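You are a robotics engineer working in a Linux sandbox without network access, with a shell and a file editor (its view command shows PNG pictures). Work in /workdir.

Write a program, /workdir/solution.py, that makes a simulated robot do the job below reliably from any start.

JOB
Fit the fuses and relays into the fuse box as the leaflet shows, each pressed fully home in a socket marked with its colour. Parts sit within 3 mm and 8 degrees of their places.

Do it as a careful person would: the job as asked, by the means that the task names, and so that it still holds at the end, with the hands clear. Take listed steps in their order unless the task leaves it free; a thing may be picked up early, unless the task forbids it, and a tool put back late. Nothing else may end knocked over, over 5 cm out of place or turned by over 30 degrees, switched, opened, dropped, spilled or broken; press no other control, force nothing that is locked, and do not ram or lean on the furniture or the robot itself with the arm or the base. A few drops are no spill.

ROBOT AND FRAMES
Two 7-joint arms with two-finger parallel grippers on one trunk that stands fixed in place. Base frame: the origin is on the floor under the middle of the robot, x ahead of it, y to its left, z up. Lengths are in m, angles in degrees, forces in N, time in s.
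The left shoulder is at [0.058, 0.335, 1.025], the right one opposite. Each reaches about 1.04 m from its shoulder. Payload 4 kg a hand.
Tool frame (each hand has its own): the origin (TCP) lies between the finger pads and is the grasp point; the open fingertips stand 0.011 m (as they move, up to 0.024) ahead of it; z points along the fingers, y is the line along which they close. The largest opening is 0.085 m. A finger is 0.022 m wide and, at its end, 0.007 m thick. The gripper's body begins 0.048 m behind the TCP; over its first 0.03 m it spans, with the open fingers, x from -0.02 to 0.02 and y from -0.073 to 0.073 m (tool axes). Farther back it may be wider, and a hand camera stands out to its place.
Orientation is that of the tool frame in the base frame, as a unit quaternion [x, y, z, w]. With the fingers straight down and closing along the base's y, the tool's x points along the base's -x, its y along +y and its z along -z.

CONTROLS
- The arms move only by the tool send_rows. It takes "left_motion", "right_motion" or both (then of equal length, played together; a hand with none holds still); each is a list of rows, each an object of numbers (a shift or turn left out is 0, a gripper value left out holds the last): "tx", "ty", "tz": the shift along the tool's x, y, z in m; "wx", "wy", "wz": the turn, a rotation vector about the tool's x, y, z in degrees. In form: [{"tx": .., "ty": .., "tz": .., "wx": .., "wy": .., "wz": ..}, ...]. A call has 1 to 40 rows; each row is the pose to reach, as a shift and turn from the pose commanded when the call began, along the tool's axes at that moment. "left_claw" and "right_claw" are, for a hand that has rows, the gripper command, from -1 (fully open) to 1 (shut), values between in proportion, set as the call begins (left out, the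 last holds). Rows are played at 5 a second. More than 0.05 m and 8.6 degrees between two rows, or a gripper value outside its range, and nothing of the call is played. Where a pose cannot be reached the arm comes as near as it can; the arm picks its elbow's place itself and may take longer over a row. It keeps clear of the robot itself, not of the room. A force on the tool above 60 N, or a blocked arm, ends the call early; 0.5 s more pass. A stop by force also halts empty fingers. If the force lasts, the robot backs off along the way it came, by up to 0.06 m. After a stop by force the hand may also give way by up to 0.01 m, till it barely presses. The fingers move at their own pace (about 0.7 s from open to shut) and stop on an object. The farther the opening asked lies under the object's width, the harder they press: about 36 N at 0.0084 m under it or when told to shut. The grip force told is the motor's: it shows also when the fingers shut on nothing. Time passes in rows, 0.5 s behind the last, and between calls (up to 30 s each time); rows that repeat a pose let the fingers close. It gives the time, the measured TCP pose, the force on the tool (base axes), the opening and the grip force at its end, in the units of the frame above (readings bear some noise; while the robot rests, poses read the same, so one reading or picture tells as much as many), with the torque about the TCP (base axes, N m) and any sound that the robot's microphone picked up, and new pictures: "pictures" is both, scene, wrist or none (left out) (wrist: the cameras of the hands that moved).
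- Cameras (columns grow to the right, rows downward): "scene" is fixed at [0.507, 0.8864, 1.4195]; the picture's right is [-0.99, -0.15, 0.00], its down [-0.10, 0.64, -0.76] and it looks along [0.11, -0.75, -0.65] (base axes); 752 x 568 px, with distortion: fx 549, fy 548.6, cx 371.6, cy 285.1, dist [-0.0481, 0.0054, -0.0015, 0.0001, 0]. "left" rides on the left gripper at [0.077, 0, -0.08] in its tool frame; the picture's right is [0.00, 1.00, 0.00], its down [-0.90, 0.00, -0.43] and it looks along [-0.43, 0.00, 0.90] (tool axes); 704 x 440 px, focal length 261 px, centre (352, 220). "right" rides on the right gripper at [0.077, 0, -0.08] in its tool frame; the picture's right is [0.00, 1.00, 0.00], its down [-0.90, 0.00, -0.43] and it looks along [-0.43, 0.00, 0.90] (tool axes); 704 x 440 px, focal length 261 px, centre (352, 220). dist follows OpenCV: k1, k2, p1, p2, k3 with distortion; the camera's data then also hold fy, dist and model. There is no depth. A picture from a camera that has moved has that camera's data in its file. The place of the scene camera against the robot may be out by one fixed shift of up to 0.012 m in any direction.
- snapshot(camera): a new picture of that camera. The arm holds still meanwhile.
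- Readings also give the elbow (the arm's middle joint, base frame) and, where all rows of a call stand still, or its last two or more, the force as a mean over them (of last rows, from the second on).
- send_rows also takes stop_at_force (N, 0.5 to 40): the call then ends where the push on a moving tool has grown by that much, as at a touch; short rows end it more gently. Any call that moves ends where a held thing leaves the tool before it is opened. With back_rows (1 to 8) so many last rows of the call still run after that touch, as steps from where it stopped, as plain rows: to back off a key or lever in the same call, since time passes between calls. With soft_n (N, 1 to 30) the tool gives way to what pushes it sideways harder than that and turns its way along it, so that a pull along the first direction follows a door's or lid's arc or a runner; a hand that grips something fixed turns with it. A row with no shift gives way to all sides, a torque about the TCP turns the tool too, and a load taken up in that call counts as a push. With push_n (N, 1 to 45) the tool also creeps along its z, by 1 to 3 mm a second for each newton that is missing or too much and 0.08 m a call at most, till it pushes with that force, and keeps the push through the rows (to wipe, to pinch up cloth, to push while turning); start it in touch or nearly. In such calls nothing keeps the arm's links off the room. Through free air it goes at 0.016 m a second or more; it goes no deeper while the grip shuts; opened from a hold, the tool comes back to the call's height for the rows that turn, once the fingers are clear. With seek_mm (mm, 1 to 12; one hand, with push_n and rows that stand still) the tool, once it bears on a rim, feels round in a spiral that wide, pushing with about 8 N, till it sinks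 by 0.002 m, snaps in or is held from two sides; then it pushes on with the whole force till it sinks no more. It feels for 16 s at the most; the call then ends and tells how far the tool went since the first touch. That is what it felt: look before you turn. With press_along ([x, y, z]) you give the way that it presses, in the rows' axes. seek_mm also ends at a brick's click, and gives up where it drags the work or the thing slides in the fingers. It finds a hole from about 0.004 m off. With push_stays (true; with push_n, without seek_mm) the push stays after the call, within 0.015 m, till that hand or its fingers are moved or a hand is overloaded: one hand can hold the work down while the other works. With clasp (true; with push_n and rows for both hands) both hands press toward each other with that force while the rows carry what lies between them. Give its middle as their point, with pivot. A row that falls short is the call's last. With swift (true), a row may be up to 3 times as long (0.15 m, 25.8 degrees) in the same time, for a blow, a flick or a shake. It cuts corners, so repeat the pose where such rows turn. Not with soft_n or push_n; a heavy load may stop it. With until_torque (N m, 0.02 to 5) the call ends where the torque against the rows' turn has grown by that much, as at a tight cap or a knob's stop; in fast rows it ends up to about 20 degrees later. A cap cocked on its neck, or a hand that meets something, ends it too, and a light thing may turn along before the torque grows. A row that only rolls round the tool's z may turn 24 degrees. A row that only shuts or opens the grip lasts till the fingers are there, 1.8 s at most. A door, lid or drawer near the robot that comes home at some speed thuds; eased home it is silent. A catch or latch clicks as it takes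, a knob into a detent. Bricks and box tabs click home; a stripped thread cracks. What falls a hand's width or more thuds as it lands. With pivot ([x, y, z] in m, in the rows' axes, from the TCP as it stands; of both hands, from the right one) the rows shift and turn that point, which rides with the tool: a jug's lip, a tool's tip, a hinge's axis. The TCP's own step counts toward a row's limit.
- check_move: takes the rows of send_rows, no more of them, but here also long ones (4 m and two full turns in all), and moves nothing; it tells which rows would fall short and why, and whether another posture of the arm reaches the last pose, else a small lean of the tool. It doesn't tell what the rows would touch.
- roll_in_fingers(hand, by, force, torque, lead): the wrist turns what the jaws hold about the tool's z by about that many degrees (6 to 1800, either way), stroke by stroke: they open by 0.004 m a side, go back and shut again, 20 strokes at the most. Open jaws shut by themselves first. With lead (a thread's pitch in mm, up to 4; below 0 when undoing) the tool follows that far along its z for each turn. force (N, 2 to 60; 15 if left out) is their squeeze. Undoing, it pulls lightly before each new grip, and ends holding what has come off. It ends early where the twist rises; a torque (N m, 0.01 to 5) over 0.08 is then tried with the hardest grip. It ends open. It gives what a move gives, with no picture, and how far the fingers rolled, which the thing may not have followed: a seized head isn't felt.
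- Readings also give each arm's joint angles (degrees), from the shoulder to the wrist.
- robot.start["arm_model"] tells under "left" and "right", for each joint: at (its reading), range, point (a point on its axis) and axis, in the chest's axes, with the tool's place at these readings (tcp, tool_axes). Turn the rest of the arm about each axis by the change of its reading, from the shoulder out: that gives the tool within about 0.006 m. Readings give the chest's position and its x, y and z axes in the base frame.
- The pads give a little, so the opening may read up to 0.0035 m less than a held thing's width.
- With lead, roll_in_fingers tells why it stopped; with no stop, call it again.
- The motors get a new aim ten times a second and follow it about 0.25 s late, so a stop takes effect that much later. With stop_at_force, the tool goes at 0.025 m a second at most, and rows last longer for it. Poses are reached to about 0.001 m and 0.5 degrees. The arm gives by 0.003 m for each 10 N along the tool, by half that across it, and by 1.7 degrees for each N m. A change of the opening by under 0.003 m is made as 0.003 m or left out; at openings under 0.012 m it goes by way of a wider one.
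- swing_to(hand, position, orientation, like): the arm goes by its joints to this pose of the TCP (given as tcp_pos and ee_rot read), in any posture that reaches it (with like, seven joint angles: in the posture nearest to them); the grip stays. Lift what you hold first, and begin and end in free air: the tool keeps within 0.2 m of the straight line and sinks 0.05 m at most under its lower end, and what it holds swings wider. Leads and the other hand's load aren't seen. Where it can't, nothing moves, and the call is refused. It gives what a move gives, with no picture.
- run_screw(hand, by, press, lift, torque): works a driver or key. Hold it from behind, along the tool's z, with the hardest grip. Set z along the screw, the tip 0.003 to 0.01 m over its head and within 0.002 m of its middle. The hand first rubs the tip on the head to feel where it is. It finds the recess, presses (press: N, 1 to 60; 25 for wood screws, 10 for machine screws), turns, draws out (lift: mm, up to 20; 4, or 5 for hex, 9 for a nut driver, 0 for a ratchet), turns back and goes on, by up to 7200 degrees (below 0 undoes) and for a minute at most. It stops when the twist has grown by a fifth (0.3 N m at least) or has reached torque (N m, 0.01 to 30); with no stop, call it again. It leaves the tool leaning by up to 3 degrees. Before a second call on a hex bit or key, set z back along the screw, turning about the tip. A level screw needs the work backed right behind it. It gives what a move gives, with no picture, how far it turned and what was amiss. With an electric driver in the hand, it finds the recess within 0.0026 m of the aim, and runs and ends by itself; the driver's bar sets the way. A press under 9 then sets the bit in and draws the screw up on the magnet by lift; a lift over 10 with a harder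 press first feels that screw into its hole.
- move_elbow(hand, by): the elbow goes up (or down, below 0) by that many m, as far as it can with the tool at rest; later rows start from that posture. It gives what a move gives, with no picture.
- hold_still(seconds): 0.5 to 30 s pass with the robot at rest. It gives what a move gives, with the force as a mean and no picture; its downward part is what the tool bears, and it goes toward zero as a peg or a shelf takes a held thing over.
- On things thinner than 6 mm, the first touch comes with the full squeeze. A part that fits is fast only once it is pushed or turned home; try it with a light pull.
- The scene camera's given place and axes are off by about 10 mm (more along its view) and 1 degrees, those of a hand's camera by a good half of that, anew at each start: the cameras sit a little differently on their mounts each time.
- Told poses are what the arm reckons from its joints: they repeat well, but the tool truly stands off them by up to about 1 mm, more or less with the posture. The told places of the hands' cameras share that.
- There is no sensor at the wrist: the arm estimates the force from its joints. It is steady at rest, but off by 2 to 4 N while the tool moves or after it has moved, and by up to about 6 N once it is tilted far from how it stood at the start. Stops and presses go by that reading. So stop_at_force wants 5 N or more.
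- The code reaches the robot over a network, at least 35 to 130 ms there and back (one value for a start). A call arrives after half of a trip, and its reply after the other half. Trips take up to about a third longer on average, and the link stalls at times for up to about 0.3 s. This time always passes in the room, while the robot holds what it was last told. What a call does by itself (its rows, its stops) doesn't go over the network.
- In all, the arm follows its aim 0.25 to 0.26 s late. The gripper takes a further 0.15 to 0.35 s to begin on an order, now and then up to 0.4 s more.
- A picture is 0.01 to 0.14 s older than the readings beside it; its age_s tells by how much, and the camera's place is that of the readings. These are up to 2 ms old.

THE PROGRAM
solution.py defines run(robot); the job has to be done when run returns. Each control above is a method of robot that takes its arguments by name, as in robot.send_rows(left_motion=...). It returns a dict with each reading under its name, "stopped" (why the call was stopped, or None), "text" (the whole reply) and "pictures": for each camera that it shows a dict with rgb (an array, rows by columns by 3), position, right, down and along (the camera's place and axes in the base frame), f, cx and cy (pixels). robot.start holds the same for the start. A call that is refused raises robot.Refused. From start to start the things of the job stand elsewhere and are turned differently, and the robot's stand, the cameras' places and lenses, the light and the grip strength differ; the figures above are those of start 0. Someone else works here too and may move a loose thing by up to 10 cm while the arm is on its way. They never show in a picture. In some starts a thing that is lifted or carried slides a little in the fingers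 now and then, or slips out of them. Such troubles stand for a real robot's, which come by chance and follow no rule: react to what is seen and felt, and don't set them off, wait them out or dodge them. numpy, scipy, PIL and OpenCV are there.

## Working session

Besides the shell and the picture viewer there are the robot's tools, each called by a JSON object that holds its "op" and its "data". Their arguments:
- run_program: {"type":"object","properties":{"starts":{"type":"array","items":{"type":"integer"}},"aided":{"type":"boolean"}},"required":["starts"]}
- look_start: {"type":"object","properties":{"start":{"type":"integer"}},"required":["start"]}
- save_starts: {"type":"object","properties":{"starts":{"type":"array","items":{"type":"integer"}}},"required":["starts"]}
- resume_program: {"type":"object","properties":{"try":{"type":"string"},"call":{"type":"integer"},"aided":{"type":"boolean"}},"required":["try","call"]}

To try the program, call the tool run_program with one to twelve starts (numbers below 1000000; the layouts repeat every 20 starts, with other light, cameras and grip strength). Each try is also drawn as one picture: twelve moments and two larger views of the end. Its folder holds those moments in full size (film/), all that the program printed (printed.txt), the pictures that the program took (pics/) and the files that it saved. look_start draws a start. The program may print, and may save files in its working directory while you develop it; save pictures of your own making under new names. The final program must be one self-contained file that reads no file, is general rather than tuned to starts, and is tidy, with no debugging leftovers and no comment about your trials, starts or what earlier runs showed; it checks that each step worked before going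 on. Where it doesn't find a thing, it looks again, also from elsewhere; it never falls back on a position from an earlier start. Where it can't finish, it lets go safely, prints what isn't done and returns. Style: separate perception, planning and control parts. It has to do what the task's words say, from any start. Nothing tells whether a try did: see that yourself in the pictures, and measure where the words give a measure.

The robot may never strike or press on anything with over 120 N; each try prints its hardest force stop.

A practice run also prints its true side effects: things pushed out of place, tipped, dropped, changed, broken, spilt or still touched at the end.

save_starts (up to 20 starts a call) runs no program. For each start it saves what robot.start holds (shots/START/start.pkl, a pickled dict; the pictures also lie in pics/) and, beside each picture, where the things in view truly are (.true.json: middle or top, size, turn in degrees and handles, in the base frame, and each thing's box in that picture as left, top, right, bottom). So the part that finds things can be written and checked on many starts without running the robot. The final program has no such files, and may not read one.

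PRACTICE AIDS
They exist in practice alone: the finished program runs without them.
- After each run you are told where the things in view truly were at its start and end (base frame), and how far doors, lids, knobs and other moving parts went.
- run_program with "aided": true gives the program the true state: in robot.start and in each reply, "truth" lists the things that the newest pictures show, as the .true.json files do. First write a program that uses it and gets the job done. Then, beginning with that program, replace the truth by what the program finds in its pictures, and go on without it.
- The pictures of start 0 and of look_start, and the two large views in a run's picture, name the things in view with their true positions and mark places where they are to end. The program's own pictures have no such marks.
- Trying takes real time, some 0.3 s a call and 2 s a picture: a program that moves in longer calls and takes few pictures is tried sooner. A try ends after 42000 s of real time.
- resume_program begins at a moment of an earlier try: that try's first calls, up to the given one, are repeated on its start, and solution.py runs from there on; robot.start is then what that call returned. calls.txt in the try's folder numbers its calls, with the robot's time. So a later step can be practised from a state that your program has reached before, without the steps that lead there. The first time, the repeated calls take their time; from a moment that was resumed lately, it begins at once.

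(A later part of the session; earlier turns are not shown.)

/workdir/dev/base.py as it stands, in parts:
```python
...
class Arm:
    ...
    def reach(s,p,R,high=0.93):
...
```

View /tmp/a.png

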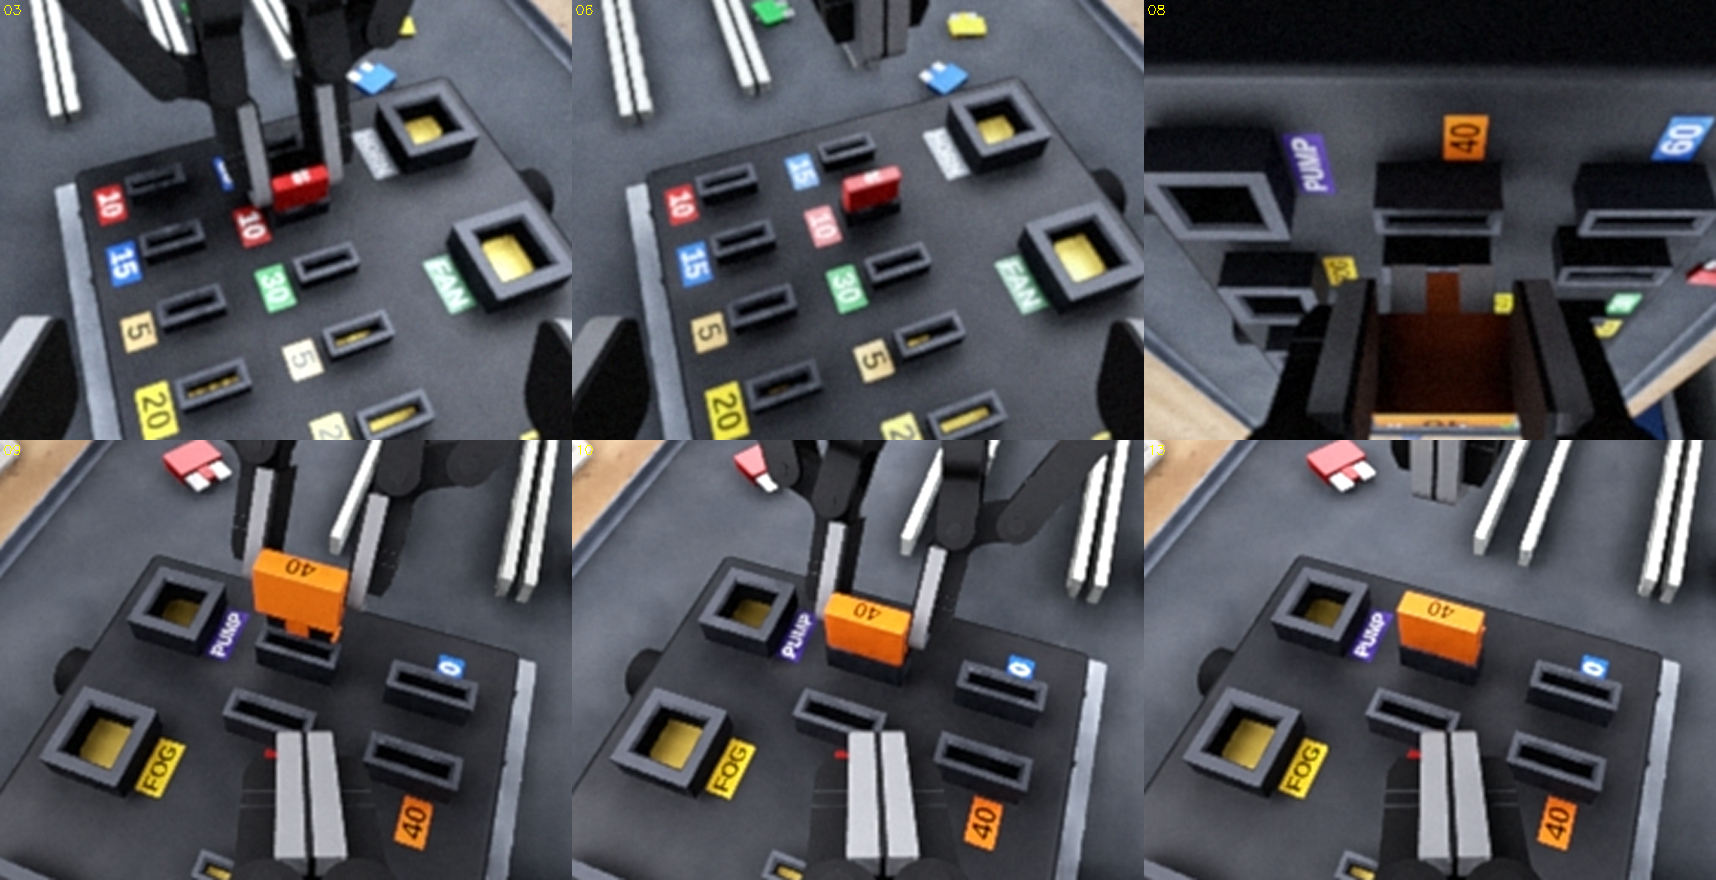

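```bash
mkdir -p /workdir/dev/src && cd /workdir && df -h /workdir | tail -1 && cat > dev/src/a_model.py <<'EOF'
"""Fit the fuses and relays into the fuse box, in the leaflet's order.

Each part is found with the hand cameras, taken by its edges with the hand held low, stood on its
blades, aimed at its socket while the other hand's camera watches, and pushed until it snaps home.
A part that cannot be taken that way where it lies is first laid down on a free spot of the tray.

The file has four parts: models, perception, planning and control.
"""
import itertools
from dataclasses import dataclass, field

import cv2
import numpy as np
from scipy.optimize import least_squares, linear_sum_assignment
from scipy.spatial.transform import Rotation

# ======================================================================================
# Models: poses, parts, the box on its tray, the gripper
# ======================================================================================

MM = 0.001
UP = np.array([0.0, 0.0, 1.0])
HANDS = {"left": 1, "right": -1}


def unit(v):
    v = np.asarray(v, float)
    return v / np.maximum(np.linalg.norm(v, axis=-1, keepdims=True), 1e-12)


def turn(rotvec):
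    """Rotation matrices of rotation vectors (radians), of any leading shape."""
    rotvec = np.asarray(rotvec, float)
    return Rotation.from_rotvec(rotvec.reshape(-1, 3)).as_matrix().reshape(rotvec.shape[:-1] + (3, 3))


def turn_of(rot):
    """Rotation vectors (radians) of rotation matrices."""
    return Rotation.from_matrix(rot.reshape(-1, 3, 3)).as_rotvec().reshape(rot.shape[:-1])


def about(axis, degrees):
    return turn(np.radians(degrees)[..., None] * np.asarray(axis, float))


def pose(rot=np.eye(3), place=(0, 0, 0)):
    """4 x 4 poses from rotations and places, broadcast against each other."""
    rot, place = np.asarray(rot, float), np.asarray(place, float)
    out = np.zeros(np.broadcast_shapes(rot.shape[:-2], place.shape[:-1]) + (4, 4))
    out[..., :3, :3], out[..., :3, 3], out[..., 3, 3] = rot, place, 1
    return out


def inverse(frame):
    rot = np.swapaxes(frame[..., :3, :3], -1, -2)
    return pose(rot, -(rot @ frame[..., :3, 3:])[..., 0])


def apply(frame, points):
    """Points (n x 3) carried by one pose or by each of many."""
    return points @ np.swapaxes(frame[..., :3, :3], -1, -2) + frame[..., None, :3, 3]


def shifted(frame, by):
    return pose(frame[..., :3, :3], frame[..., :3, 3] + by)


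def gap_between(a, b):
    """Distance (m) and angle (degrees) between two poses."""
    return (np.linalg.norm(a[:3, 3] - b[:3, 3]),
            np.degrees(np.linalg.norm(turn_of(a[:3, :3].T @ b[:3, :3]))))


def tool_axes(heading, tilt, camera_up=True):
    """Tool leaning from straight down by tilt toward heading (degrees), its camera above or below."""
    down = np.diag([1.0, -1.0, -1.0]) if camera_up else np.diag([-1.0, 1.0, -1.0])
    return about(UP, heading) @ about([0, -1, 0], tilt) @ down


@dataclass(frozen=True)
class Block:
    """A cuboid along the axes of its frame."""
    low: tuple
    high: tuple

    @classmethod
    def mm(cls, xs, ys, zs):
        spans = np.sort(np.array([xs, ys, zs], float)) * MM
        return cls(tuple(spans[:, 0]), tuple(spans[:, 1]))

    @property
    def corners(self):
        return np.array(list(itertools.product(*zip(self.low, self.high))))

    def skin(self, step):
        """Points on the surface, about step apart."""
        axes = [np.linspace(a, b, int(np.ceil((b - a) / step)) + 1) for a, b in zip(self.low, self.high)]
        grid = np.array(list(itertools.product(*axes)))
        return grid[(np.isclose(grid, self.low) | np.isclose(grid, self.high)).any(1)]


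@dataclass(frozen=True)
class Kind:
    """A sort of part. Its frame: origin in the middle of the body, x toward the blades, y across them."""
    name: str
    body: Block
    blades: tuple
    nubs: tuple
    collar: tuple
    turns: int

    @property
    def half(self):
        return np.array(self.body.high)

    @property
    def tip(self):
        return self.blades[0].high[0]

    @property
    def plug(self):
        """The cuboid round all the blades."""
        corners = np.vstack([b.corners for b in self.blades])
        return Block(tuple(corners.min(0)), tuple(corners.max(0)))

    @property
    def symmetries(self):
        return pose(about([1, 0, 0], np.arange(self.turns) * 360.0 / self.turns))


def fuse_kind(name, half, tip, blade_span, nub_tip, collar):
    x, y, z = half
    return Kind(name, Block.mm((-x, x), (-y, y), (-z, z)),
                tuple(Block.mm((x, tip), np.multiply(s, blade_span), (-0.4, 0.4)) for s in (1, -1)),
                (Block.mm((x, nub_tip), (-blade_span[0], blade_span[0]), (-0.8, 0.8)),),
                tuple(np.multiply(collar, MM)), 2)


SMALL = fuse_kind("fuse", (6.15, 9.5, 2.5), 12.85, (2.1, 7.4), 11.5, (10.5, 4.4, 7.7))
LARGE = fuse_kind("large fuse", (10.7, 14.1, 4.5), 23.4, (3.7, 11.8), 21.0, (15.4, 5.8, 13.4))
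RELAY = Kind("relay", Block.mm((-13.1, 13.1), (-13.9, 13.9), (-13.9, 13.9)),
             tuple(Block.mm((13.1, 24.6), *spans) for s in (1, -1)
                   for spans in (((-3.2, 3.2), (7.1 * s, 8.3 * s)), ((7.1 * s, 8.3 * s), (-3.2, 3.2)))),
             (), (14.55 * MM, 14.55 * MM, 12.5 * MM), 4)
KINDS = (RELAY, LARGE, SMALL)


@dataclass(eq=False)
class Socket:
    """A socket in the box frame: origin in the middle of the box's top, x away from the robot, z up."""
    kind: Kind
    colour: str
    place: tuple
    label: tuple
    step: int
    filled: bool = False

    def __str__(self):
        return f"{self.colour} {self.kind.name} (step {self.step})"

    @property
    def seat(self):
        """Pose of a part that is home."""
        blades_down = np.array([[0, 1, 0], [0, 0, -1], [-1, 0, 0]])
        return pose(blades_down, [*self.place, self.kind.collar[2] + self.kind.half[0]])


def leaflet_sockets():
    """The sockets in the leaflet's order, each with its label (middle and half sizes)."""
    rows = [(RELAY, colour, (53.8, y), (33.0, y, hx, hy), 2)
            for colour, y, hx, hy in (("purple", -90, 3.9, 12.0), ("yellow", -30, 4.85, 10.1),
                                      ("green", 30, 4.3, 9.9), ("grey", 90, 4.7, 12.15))]
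    rows += [(LARGE, colour, (x, y), (x - 6.05, y + 15.05 * side, 4.75, 7.77), 3)
             for colour, x, y, side in (("red", 1.9, -56.2, 1), ("orange", -48.1, -56.2, 1),
                                        ("orange", 1.9, -86.2, -1), ("blue", -48.1, -86.2, -1))]
    for step, x, colours in ((4, -4.3, "yellow tan green red blue"), (5, -50.4, "green yellow tan blue red")):
        for y, colour in zip(-4.15 + 26.07 * np.arange(5), colours.split()):
            rows.append((SMALL, colour, (x, y), (x - 18.1, y, 4.77, 5.53 if colour == "tan" else 7.8), step))
    return [Socket(kind, colour, tuple(np.multiply(place, MM)), tuple(np.multiply(label, MM)), step)
            for kind, colour, place, label, step in rows]


@dataclass(eq=False)
class Part:
    kind: Kind
    colour: str
    frame: np.ndarray
    score: float = 0.0
    hue: float = 0.0
    tried: list = field(default_factory=list)

    def __str__(self):
        return f"{self.colour} {self.kind.name}"

    @property
    def place(self):
        return self.frame[:3, 3]


TABLE_Z, FLOOR_Z = -44 * MM, -39 * MM
TRAY = Block.mm((-159, 180.5), (-420, 420), (-44, -31))
TRAY_FLOOR = Block.mm((-149, 170.5), (-410, 410), (-44, -39))
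RIMS = [Block.mm(xs, ys, (-44, -31)) for xs, ys in (((-159, -149), (-420, 420)), ((170.5, 180.5), (-420, 420)),
                                                    ((-159, 180.5), (410, 420)), ((-159, 180.5), (-420, -410)))]
RAILS = ([Block.mm((x - 2.7, x + 2.7), (184.6, 364.7), (-39, -30)) for x in (40.3, 31.9, -19.6, -28.1, -79.6, -88.2)]
         + [Block.mm((x - 2.7, x + 2.7), (-385, -180), (-39, z))
            for x, z in ((14.7, -25.8), (-10, -25.8), (-72.4, -24.6), (-82.9, -24.6))])
PLATE = Block.mm((-94, 98), (-140, 140), (-39, -34))
HOUSING = Block.mm((-78.5, 82.5), (-118, 118), (-34, 0))
FITTINGS = ([Block.mm((x - 5, x + 5), (y - 5, y + 5), (-34, -30)) for x in (-53, 57) for y in (-130, 130)]
            + [Block.mm((82, 103), (y - 12, y + 12), (-34, -8)) for y in (-60, 60)])


def collar_block(socket):
    (x, y), (hx, hy, top) = socket.place, socket.kind.collar
    return Block((x - hx, y - hy, 0.0), (x + hx, y + hy, top))


FULL_OPENING = 0.0853
CAMERA_IN_TOOL = pose(np.array([[0, 1, 0], [-0.903, 0, -0.4296], [-0.4296, 0, 0.903]]).T, [0.077, 0, -0.08])
HAND_BODY = [Block.mm((-20, 20), (-40, 40), (-95, -48)), Block.mm((-37, 37), (-22, 22), (-230, -92)),
             Block.mm((-24, 24), (-38, 38), (-230, -92)), Block.mm((-53, -30), (-21, 21), (-119, -80)),
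             Block.mm((56, 89), (-21, 21), (-113, -80)), Block.mm((37, 73), (-46, 46), (-180, -120)),
             Block.mm((-44, 44), (-44, 44), (-350, -230))]


def fingertip_z(opening):
    """How far the fingertips stand ahead of the TCP; the fingers swing on links."""
    return np.sqrt(0.0575 ** 2 - (0.037 - (FULL_OPENING - opening) / 2) ** 2) - 0.033


def finger_blocks(opening):
    """The pads with their backs, and the links that carry them."""
    y, z = opening / 2 / MM, fingertip_z(opening) / MM
    pads, links = [], []
    for s in (1, -1):
        pads += [Block.mm((-11, 11), (s * y, s * (y + 7.2)), (z - 37.5, z)),
                 Block.mm((-7.5, 7.5), (s * (y + 7), s * (y + 12.5)), (z - 42, z - 5))]
        links += [Block.mm((-17, 17), (s * y, s * (y + 13)), (z - 58, z - 39)),
                  Block.mm((-19.5, 19.5), (s * min(y, 7), s * (y + 10)), (-85, z - 56)),
                  Block.mm((-14, 14), (s * (y + 12), s * (y + 33)), (z - 62, z - 44)),
                  Block.mm((-14, 14), (s * (y + 12), s * max(y + 33, 52)), (z - 80, z - 60)),
                  Block.mm((-14, 14), (s * 35, s * max(y + 33, 64)), (-94, z - 78))]
    return pads, links
EOF
cat > dev/src/d_kin.py <<'EOF'


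# ======================================================================================
# Planning: reach, clearance, grasps
# ======================================================================================

class Chain:
    """Kinematics of one arm, from the robot's own arm model."""

    SEEDS = np.radians([[0, 40, swivel, 75, 0, 55, roll] for swivel in (-25, 20) for roll in (-110, 0, 120)])

    def __init__(self, start, hand):
        model = start["arm_model"][hand]
        chest = pose(np.array(start["chest axes"]).T, start["chest position"])
        self.zero = np.radians(model["at"])
        self.low, self.high = np.radians(model["range"]).T + np.radians([[7], [-7]])
        self.low[3] += np.radians(8)
        self.points = apply(chest, np.array(model["point"]))
        self.axes = unit(np.array(model["axis"]) @ chest[:3, :3].T)
        self.tool = chest @ pose(turn(turn_of(np.array(model["tool_axes"]).T)), model["tcp"])
        self.cross = np.cross(np.eye(3), self.axes[:, None])

    def forward(self, joints):
        """Tool poses, joint places and joint axes for rows of joint angles."""
        count = len(joints)
        angles = (joints - self.zero)[..., None, None]
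        steps = np.eye(3) + np.sin(angles) * self.cross + (1 - np.cos(angles)) * (self.cross @ self.cross)
        rot, shift = np.tile(np.eye(3), (count, 1, 1)), np.zeros((count, 3))
        points, axes = np.empty((count, 7, 3)), np.empty((count, 7, 3))
        for i in range(7):
            points[:, i], axes[:, i] = rot @ self.points[i] + shift, rot @ self.axes[i]
            rot = rot @ steps[:, i]
            shift = points[:, i] - rot @ self.points[i]
        return pose(rot, shift) @ self.tool, points, axes

    def jacobian(self, joints):
        tools, points, axes = self.forward(joints)
        return tools, np.concatenate([np.cross(axes, tools[:, None, :3, 3] - points), axes], 2).transpose(0, 2, 1)

    def strain(self, joints):
        """Each joint's angle as a share of its range, from -1 to 1."""
        return (2 * joints - self.low - self.high) / (self.high - self.low)

    def solve(self, goals, joints, rounds=30, easing=0.15):
        """Damped least squares from the given joints; returns the joints and what is left of the error."""
        scale = np.array([1, 1, 1, 0.3, 0.3, 0.3])
        for left in range(rounds, -1, -1):
            tools, jac = self.jacobian(joints)
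            miss = scale * np.concatenate([goals[:, :3, 3] - tools[:, :3, 3],
                                           turn_of(goals[:, :3, :3] @ tools[:, :3, :3].transpose(0, 2, 1))], 1)
            size = np.linalg.norm(miss, axis=1)
            if not left:
                return joints, size
            jac, strain = jac * scale[:, None], self.strain(joints)
            free = (jac * np.clip(1 - strain ** 6, 0.02, 1)[:, None]).transpose(0, 2, 1)
            ease = -easing * (left > 4) * (strain ** 3 + 0.3 * strain * [0, 0, 1, 0, 1, 0, 0])
            miss = miss * np.minimum(1, 0.12 / (size + 1e-9))[:, None] - (jac @ ease[..., None])[..., 0]
            step = (free @ np.linalg.solve(jac @ free + 1e-4 * np.eye(6), miss[..., None]))[..., 0] + ease
            step *= np.minimum(1, 0.5 / (np.abs(step).max(1, keepdims=True) + 1e-9))
            joints = np.clip(joints + step, self.low, self.high)

    def postures(self, goals):
        """The easiest posture for each goal and its cost, which is infinite out of reach."""
        goals, seeds = goals.reshape(-1, 4, 4), len(self.SEEDS)
        joints, miss = self.solve(np.repeat(goals, seeds, 0), np.tile(self.SEEDS, (len(goals), 1)))
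        cost = np.where(miss < MM, (self.strain(joints) ** 4).sum(1), np.inf).reshape(-1, seeds)
        best = cost.argmin(1)
        return joints.reshape(-1, seeds, 7)[np.arange(len(goals)), best], cost.min(1)

    def follow(self, path, joints):
        """The postures along a path from the given one, and the largest miss on the way."""
        trail, worst = [], 0.0
        for goal in path:
            joints, miss = self.solve(goal[None], np.atleast_2d(joints), rounds=6, easing=0.1)
            trail.append(joints[0])
            worst = max(worst, miss[0])
        return np.array(trail), worst

    def spheres(self, joints):
        """Middles and radii of spheres that enclose the arm and its hand, for rows of joint angles."""
        tools, points, _ = self.forward(joints)
        share = np.linspace(0, 1, 6)[:, None]
        limbs = [points[:, None, a] * (1 - share) + points[:, None, b] * share for a, b in ((1, 3), (3, 5))]
        hand = MM * np.array([[0, 0, 5, 30], [0, 38, -15, 28], [0, -38, -15, 28], [0, 40, -60, 36], [0, -40, -60, 36],
                              [72, 0, -98, 30], [-30, 0, -100, 36], [0, 0, -110, 42], [50, 22, -150, 38],
                              [50, -22, -150, 38], [0, 0, -160, 45], [0, 0, -210, 50], [0, 0, -260, 55]])
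        return np.concatenate(limbs + [apply(tools, hand[:, :3])], 1), np.r_[np.full(12, 0.06), hand[:, 3]]


def arms_apart(chain, joints, other_chain, other_joints):
    """The gap between one arm in each of several postures and the other arm."""
    (mine, my_radii), (theirs, their_radii) = chain.spheres(joints), other_chain.spheres(other_joints[None])
    apart = np.linalg.norm(mine[:, :, None] - theirs[:, None], axis=-1) - my_radii[:, None] - their_radii
    return apart.min((1, 2))


def eased(count):
    """Shares of a way for count rows, with a slow end."""
    steps = np.r_[np.ones(max(count - 2, 0)), [0.7, 0.3][-min(count, 2):]]
    return np.cumsum(steps) / steps.sum()


def straight_path(start, goal, step=0.045, extra_roll=0.0, pivot=(0, 0, 0)):
    """Poses from start to goal. The pivot (tool frame) goes straight; the tool tips over and rolls on the way."""
    z0, z1 = start[:3, 2], goal[:3, 2]
    tip = unit(np.cross(z0, z1)) * np.arctan2(np.linalg.norm(np.cross(z0, z1)), z0 @ z1)
    roll = turn_of((turn(tip) @ start[:3, :3]).T @ goal[:3, :3])[2] + extra_roll
    begin, end = apply(np.array([start, goal]), np.array([pivot], float))[:, 0]
    angle = np.hypot(np.linalg.norm(tip), roll)
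    rows = max((np.linalg.norm(end - begin) + angle * np.linalg.norm(pivot)) / step, np.degrees(angle) / 8.2)
    share = eased(int(np.ceil(rows)) + 1)[:, None]
    rot = turn(share * tip) @ start[:3, :3] @ turn(share * roll * UP)
    return pose(rot, begin + share * (end - begin) - rot @ pivot)


def looking_at(target, axes, distance):
    """The tool pose with the given axes whose camera looks at target from that distance."""
    camera = axes @ CAMERA_IN_TOOL[:3, :3]
    return pose(axes, target - camera[..., 2] * distance - axes @ CAMERA_IN_TOOL[:3, 3])
EOF
cat > dev/debug.py <<'EOF'


# ---- development wrapper
import pickle as _pk, time as _tm, traceback as _tb
_LOG = []
def dbg(tag, **kw): _LOG.append(dict(tag=tag, n=len([l for l in _LOG if 'call' in l]), **kw))
class _Spy:
    def __init__(s, robot):
        s._r = robot; s.start = robot.start; s.Refused = robot.Refused; s._keep('start', {}, robot.start)
    def _keep(s, name, kw, r):
        c = {k: v for k, v in r.items() if k != 'pictures'}
        c['pictures'] = {k: {a: (b if a != 'rgb' else None) for a, b in p.items()} for k, p in r.get('pictures', {}).items()}
        _LOG.append(dict(call=name, args=kw, reply=c, cpu=_tm.process_time(), wall=_tm.time()))
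    def __getattr__(s, name):
        def f(**kw):
            r = getattr(s._r, name)(**kw); s._keep(name, kw, r); return r
        return f
_run = run
def run(robot):
    try: _run(_Spy(robot))
    except Exception: print(_tb.format_exc())
    finally: _pk.dump(_LOG, open('log.pkl', 'wb'))
EOF
cat > /tmp/t.py <<'EOF'
exec(open('/workdir/dev/src/a_model.py').read()); exec(open('/workdir/dev/src/d_kin.py').read())
import pickle,time
s=pickle.load(open('/workdir/shots/0/start.pkl','rb')); L=Chain(s,'left')
print(L.forward(np.radians([[-7.0, 44.4, -16.3, 93.1, 27.6, 26.4, 154.3]]))[0][0,:3,3])
print(tool_axes(30,20).round(2), [fingertip_z(w) for w in (0,0.019,0.028,0.0853)])
t=time.time(); g=pose(tool_axes(np.arange(-180.,180,15),np.full(24,60.)),[0.68,0.3,0.77]); q,c=L.postures(g); print(time.time()-t); 
for a,b,h in zip(q,c,np.arange(-180.,180,15)):
    if np.isfinite(b): print(h,np.degrees(a).round(),b.round(2))
p=straight_path(L.tool,g[12]); t=time.time(); print(len(p),L.follow(p,L.zero)[1],time.time()-t, np.abs(p[-1]-g[12]).max())
EOF
python3 /tmp/t.py
```

```text
/dev/vda        252G  1.7G   80G   3% /
[0.66525747 0.29988381 0.81310618]
[[ 0.81  0.5   0.3 ]
 [ 0.47 -0.87  0.17]
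 [ 0.34  0.   -0.94]] [np.float64(0.024221739749853817), np.float64(0.024370963910326622), np.float64(0.023890486902469026), np.float64(0.01101420225336363)]
0.022285938262939453
-90.0 [-36.  86. -48.  47.  -8.  76. 112.] 0.77
-75.0 [-46.  84. -55.  69.  -5.  51. 106.] 0.47
-60.0 [-26.  65.  -6.  87. 103. -56. -33.] 0.3
-45.0 [-25.  62.  -6. 102.  78. -50. -17.] 0.19
-30.0 [-41.  69. -37. 112.  35. -32.  30.] 0.24
-15.0 [-20.  62. -18. 120.  16. -55.  18.] 0.37
0.0 [  7.  59.   3. 122.  -4. -61.  -3.] 0.46
15.0 [ 32.  62.  23. 119. -23. -49. -21.] 0.33
30.0 [ 54.  72.  48. 111. -38. -20. -37.] 0.25
45.0 [ 28.  62.   2.  97. -86. -54.  24.] 0.21
60.0 [  29.   67.    1.   82. -107.  -63.   36.] 0.37
75.0 [  49.   82.   52.   64.    7.   60. -108.] 0.5
90.0 [  39.   87.   51.   40.    3.   85. -112.] 1.01
25 0.11994041849573733 0.029366254806518555 3.885780586188048e-16
```

```bash
cd /workdir && ls -la . dev dev/src runs && cat dev/src/a_model.py
```

```text
.:
total 44
drwxr-xr-x  7 agent agent 4096 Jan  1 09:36 .
drwxr-xr-x 22 root  root  4096 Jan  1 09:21 ..
drwxr-xr-x  3 agent agent 4096 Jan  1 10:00 dev
drwxr-xr-x  2 agent agent 4096 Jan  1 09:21 pics
drwxr-xr-x  6 agent agent 4096 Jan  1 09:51 runs
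drwxr-xr-x 22 agent agent 4096 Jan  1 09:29 shots
-rw-r--r--  1 agent agent 8270 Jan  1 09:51 solution.py
drwxr-xr-x  3 agent agent 4096 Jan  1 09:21 start0

dev:
total 52
drwxr-xr-x 3 agent agent 4096 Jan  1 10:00 .
drwxr-xr-x 7 agent agent 4096 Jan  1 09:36 ..
-rw-r--r-- 1 agent agent 1644 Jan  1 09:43 ba.py
-rw-r--r-- 1 agent agent 5471 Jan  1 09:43 ba0.pkl
-rw-r--r-- 1 agent agent 2922 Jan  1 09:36 base.py
-rw-r--r-- 1 agent agent 1002 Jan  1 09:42 cam.py
-rw-r--r-- 1 agent agent  937 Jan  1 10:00 debug.py
-rw-r--r-- 1 agent agent  339 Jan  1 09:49 dump.py
-rw-r--r-- 1 agent agent 1044 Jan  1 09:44 g0.py
-rw-r--r-- 1 agent agent 2482 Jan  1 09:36 kin.py
-rw-r--r-- 1 agent agent  737 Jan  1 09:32 mont.py
drwxr-xr-x 2 agent agent 4096 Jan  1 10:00 src

dev/src:
total 28
drwxr-xr-x 2 agent agent 4096 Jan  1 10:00 .
drwxr-xr-x 3 agent agent 4096 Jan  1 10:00 ..
-rw-r--r-- 1 agent agent 9811 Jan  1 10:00 a_model.py
-rw-r--r-- 1 agent agent 6685 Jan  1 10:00 d_kin.py

runs:
total 24
drwxr-xr-x 6 agent agent 4096 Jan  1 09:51 .
drwxr-xr-x 7 agent agent 4096 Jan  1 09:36 ..
drwxr-xr-x 4 agent agent 4096 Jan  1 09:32 002_start0
drwxr-xr-x 4 agent agent 4096 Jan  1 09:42 003_start0
drwxr-xr-x 4 agent agent 4096 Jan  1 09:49 004_start0
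drwxr-xr-x 4 agent agent 4096 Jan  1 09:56 005_start0
"""Fit the fuses and relays into the fuse box, in the leaflet's order.

Each part is found with the hand cameras, taken by its edges with the hand held low, stood on its
blades, aimed at its socket while the other hand's camera watches, and pushed until it snaps home.
A part that cannot be taken that way where it lies is first laid down on a free spot of the tray.

The file has four parts: models, perception, planning and control.
"""
import itertools
from dataclasses import dataclass, field

import cv2
import numpy as np
from scipy.optimize import least_squares, linear_sum_assignment
from scipy.spatial.transform import Rotation

# ======================================================================================
# Models: poses, parts, the box on its tray, the gripper
# ======================================================================================

MM = 0.001
UP = np.array([0.0, 0.0, 1.0])
HANDS = {"left": 1, "right": -1}


def unit(v):
    v = np.asarray(v, float)
    return v / np.maximum(np.linalg.norm(v, axis=-1, keepdims=True), 1e-12)


def turn(rotvec):
    """Rotation matrices of rotation vectors (radians), of any leading shape."""
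    rotvec = np.asarray(rotvec, float)
    return Rotation.from_rotvec(rotvec.reshape(-1, 3)).as_matrix().reshape(rotvec.shape[:-1] + (3, 3))


def turn_of(rot):
    """Rotation vectors (radians) of rotation matrices."""
    return Rotation.from_matrix(rot.reshape(-1, 3, 3)).as_rotvec().reshape(rot.shape[:-1])


def about(axis, degrees):
    return turn(np.radians(degrees)[..., None] * np.asarray(axis, float))


def pose(rot=np.eye(3), place=(0, 0, 0)):
    """4 x 4 poses from rotations and places, broadcast against each other."""
    rot, place = np.asarray(rot, float), np.asarray(place, float)
    out = np.zeros(np.broadcast_shapes(rot.shape[:-2], place.shape[:-1]) + (4, 4))
    out[..., :3, :3], out[..., :3, 3], out[..., 3, 3] = rot, place, 1
    return out


def inverse(frame):
    rot = np.swapaxes(frame[..., :3, :3], -1, -2)
    return pose(rot, -(rot @ frame[..., :3, 3:])[..., 0])


def apply(frame, points):
    """Points (n x 3) carried by one pose or by each of many."""
    return points @ np.swapaxes(frame[..., :3, :3], -1, -2) + frame[..., None, :3, 3]


def shifted(frame, by):
    return pose(frame[..., :3, :3], frame[..., :3, 3] + by)


def gap_between(a, b):
    """Distance (m) and angle (degrees) between two poses."""
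    return (np.linalg.norm(a[:3, 3] - b[:3, 3]),
            np.degrees(np.linalg.norm(turn_of(a[:3, :3].T @ b[:3, :3]))))


def tool_axes(heading, tilt, camera_up=True):
    """Tool leaning from straight down by tilt toward heading (degrees), its camera above or below."""
    down = np.diag([1.0, -1.0, -1.0]) if camera_up else np.diag([-1.0, 1.0, -1.0])
    return about(UP, heading) @ about([0, -1, 0], tilt) @ down


@dataclass(frozen=True)
class Block:
    """A cuboid along the axes of its frame."""
    low: tuple
    high: tuple

    @classmethod
    def mm(cls, xs, ys, zs):
        spans = np.sort(np.array([xs, ys, zs], float)) * MM
        return cls(tuple(spans[:, 0]), tuple(spans[:, 1]))

    @property
    def corners(self):
        return np.array(list(itertools.product(*zip(self.low, self.high))))

    def skin(self, step):
        """Points on the surface, about step apart."""
        axes = [np.linspace(a, b, int(np.ceil((b - a) / step)) + 1) for a, b in zip(self.low, self.high)]
        grid = np.array(list(itertools.product(*axes)))
        return grid[(np.isclose(grid, self.low) | np.isclose(grid, self.high)).any(1)]


@dataclass(frozen=True)
class Kind:
    """A sort of part. Its frame: origin in the middle of the body, x toward the blades, y across them."""
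    name: str
    body: Block
    blades: tuple
    nubs: tuple
    collar: tuple
    turns: int

    @property
    def half(self):
        return np.array(self.body.high)

    @property
    def tip(self):
        return self.blades[0].high[0]

    @property
    def plug(self):
        """The cuboid round all the blades."""
        corners = np.vstack([b.corners for b in self.blades])
        return Block(tuple(corners.min(0)), tuple(corners.max(0)))

    @property
    def symmetries(self):
        return pose(about([1, 0, 0], np.arange(self.turns) * 360.0 / self.turns))


def fuse_kind(name, half, tip, blade_span, nub_tip, collar):
    x, y, z = half
    return Kind(name, Block.mm((-x, x), (-y, y), (-z, z)),
                tuple(Block.mm((x, tip), np.multiply(s, blade_span), (-0.4, 0.4)) for s in (1, -1)),
                (Block.mm((x, nub_tip), (-blade_span[0], blade_span[0]), (-0.8, 0.8)),),
                tuple(np.multiply(collar, MM)), 2)


SMALL = fuse_kind("fuse", (6.15, 9.5, 2.5), 12.85, (2.1, 7.4), 11.5, (10.5, 4.4, 7.7))
LARGE = fuse_kind("large fuse", (10.7, 14.1, 4.5), 23.4, (3.7, 11.8), 21.0, (15.4, 5.8, 13.4))
RELAY = Kind("relay", Block.mm((-13.1, 13.1), (-13.9, 13.9), (-13.9, 13.9)),
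             tuple(Block.mm((13.1, 24.6), *spans) for s in (1, -1)
                   for spans in (((-3.2, 3.2), (7.1 * s, 8.3 * s)), ((7.1 * s, 8.3 * s), (-3.2, 3.2)))),
             (), (14.55 * MM, 14.55 * MM, 12.5 * MM), 4)
KINDS = (RELAY, LARGE, SMALL)


@dataclass(eq=False)
class Socket:
    """A socket in the box frame: origin in the middle of the box's top, x away from the robot, z up."""
    kind: Kind
    colour: str
    place: tuple
    label: tuple
    step: int
    filled: bool = False

    def __str__(self):
        return f"{self.colour} {self.kind.name} (step {self.step})"

    @property
    def seat(self):
        """Pose of a part that is home."""
        blades_down = np.array([[0, 1, 0], [0, 0, -1], [-1, 0, 0]])
        return pose(blades_down, [*self.place, self.kind.collar[2] + self.kind.half[0]])


def leaflet_sockets():
    """The sockets in the leaflet's order, each with its label (middle and half sizes)."""
    rows = [(RELAY, colour, (53.8, y), (33.0, y, hx, hy), 2)
            for colour, y, hx, hy in (("purple", -90, 3.9, 12.0), ("yellow", -30, 4.85, 10.1),
                                      ("green", 30, 4.3, 9.9), ("grey", 90, 4.7, 12.15))]
    rows += [(LARGE, colour, (x, y), (x - 6.05, y + 15.05 * side, 4.75, 7.77), 3)
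             for colour, x, y, side in (("red", 1.9, -56.2, 1), ("orange", -48.1, -56.2, 1),
                                        ("orange", 1.9, -86.2, -1), ("blue", -48.1, -86.2, -1))]
    for step, x, colours in ((4, -4.3, "yellow tan green red blue"), (5, -50.4, "green yellow tan blue red")):
        for y, colour in zip(-4.15 + 26.07 * np.arange(5), colours.split()):
            rows.append((SMALL, colour, (x, y), (x - 18.1, y, 4.77, 5.53 if colour == "tan" else 7.8), step))
    return [Socket(kind, colour, tuple(np.multiply(place, MM)), tuple(np.multiply(label, MM)), step)
            for kind, colour, place, label, step in rows]


@dataclass(eq=False)
class Part:
    kind: Kind
    colour: str
    frame: np.ndarray
    score: float = 0.0
    hue: float = 0.0
    tried: list = field(default_factory=list)

    def __str__(self):
        return f"{self.colour} {self.kind.name}"

    @property
    def place(self):
        return self.frame[:3, 3]


TABLE_Z, FLOOR_Z = -44 * MM, -39 * MM
TRAY = Block.mm((-159, 180.5), (-420, 420), (-44, -31))
TRAY_FLOOR = Block.mm((-149, 170.5), (-410, 410), (-44, -39))
RIMS = [Block.mm(xs, ys, (-44, -31)) for xs, ys in (((-159, -149), (-420, 420)), ((170.5, 180.5), (-420, 420)),
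                                                    ((-159, 180.5), (410, 420)), ((-159, 180.5), (-420, -410)))]
RAILS = ([Block.mm((x - 2.7, x + 2.7), (184.6, 364.7), (-39, -30)) for x in (40.3, 31.9, -19.6, -28.1, -79.6, -88.2)]
         + [Block.mm((x - 2.7, x + 2.7), (-385, -180), (-39, z))
            for x, z in ((14.7, -25.8), (-10, -25.8), (-72.4, -24.6), (-82.9, -24.6))])
PLATE = Block.mm((-94, 98), (-140, 140), (-39, -34))
HOUSING = Block.mm((-78.5, 82.5), (-118, 118), (-34, 0))
FITTINGS = ([Block.mm((x - 5, x + 5), (y - 5, y + 5), (-34, -30)) for x in (-53, 57) for y in (-130, 130)]
            + [Block.mm((82, 103), (y - 12, y + 12), (-34, -8)) for y in (-60, 60)])


def collar_block(socket):
    (x, y), (hx, hy, top) = socket.place, socket.kind.collar
    return Block((x - hx, y - hy, 0.0), (x + hx, y + hy, top))


FULL_OPENING = 0.0853
CAMERA_IN_TOOL = pose(np.array([[0, 1, 0], [-0.903, 0, -0.4296], [-0.4296, 0, 0.903]]).T, [0.077, 0, -0.08])
HAND_BODY = [Block.mm((-20, 20), (-40, 40), (-95, -48)), Block.mm((-37, 37), (-22, 22), (-230, -92)),
             Block.mm((-24, 24), (-38, 38), (-230, -92)), Block.mm((-53, -30), (-21, 21), (-119, -80)),
             Block.mm((56, 89), (-21, 21), (-113, -80)), Block.mm((37, 73), (-46, 46), (-180, -120)),
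             Block.mm((-44, 44), (-44, 44), (-350, -230))]


def fingertip_z(opening):
    """How far the fingertips stand ahead of the TCP; the fingers swing on links."""
    return np.sqrt(0.0575 ** 2 - (0.037 - (FULL_OPENING - opening) / 2) ** 2) - 0.033


def finger_blocks(opening):
    """The pads with their backs, and the links that carry them."""
    y, z = opening / 2 / MM, fingertip_z(opening) / MM
    pads, links = [], []
    for s in (1, -1):
        pads += [Block.mm((-11, 11), (s * y, s * (y + 7.2)), (z - 37.5, z)),
                 Block.mm((-7.5, 7.5), (s * (y + 7), s * (y + 12.5)), (z - 42, z - 5))]
        links += [Block.mm((-17, 17), (s * y, s * (y + 13)), (z - 58, z - 39)),
                  Block.mm((-19.5, 19.5), (s * min(y, 7), s * (y + 10)), (-85, z - 56)),
                  Block.mm((-14, 14), (s * (y + 12), s * (y + 33)), (z - 62, z - 44)),
                  Block.mm((-14, 14), (s * (y + 12), s * max(y + 33, 52)), (z - 80, z - 60)),
                  Block.mm((-14, 14), (s * 35, s * max(y + 33, 64)), (-94, z - 78))]
    return pads, links
```

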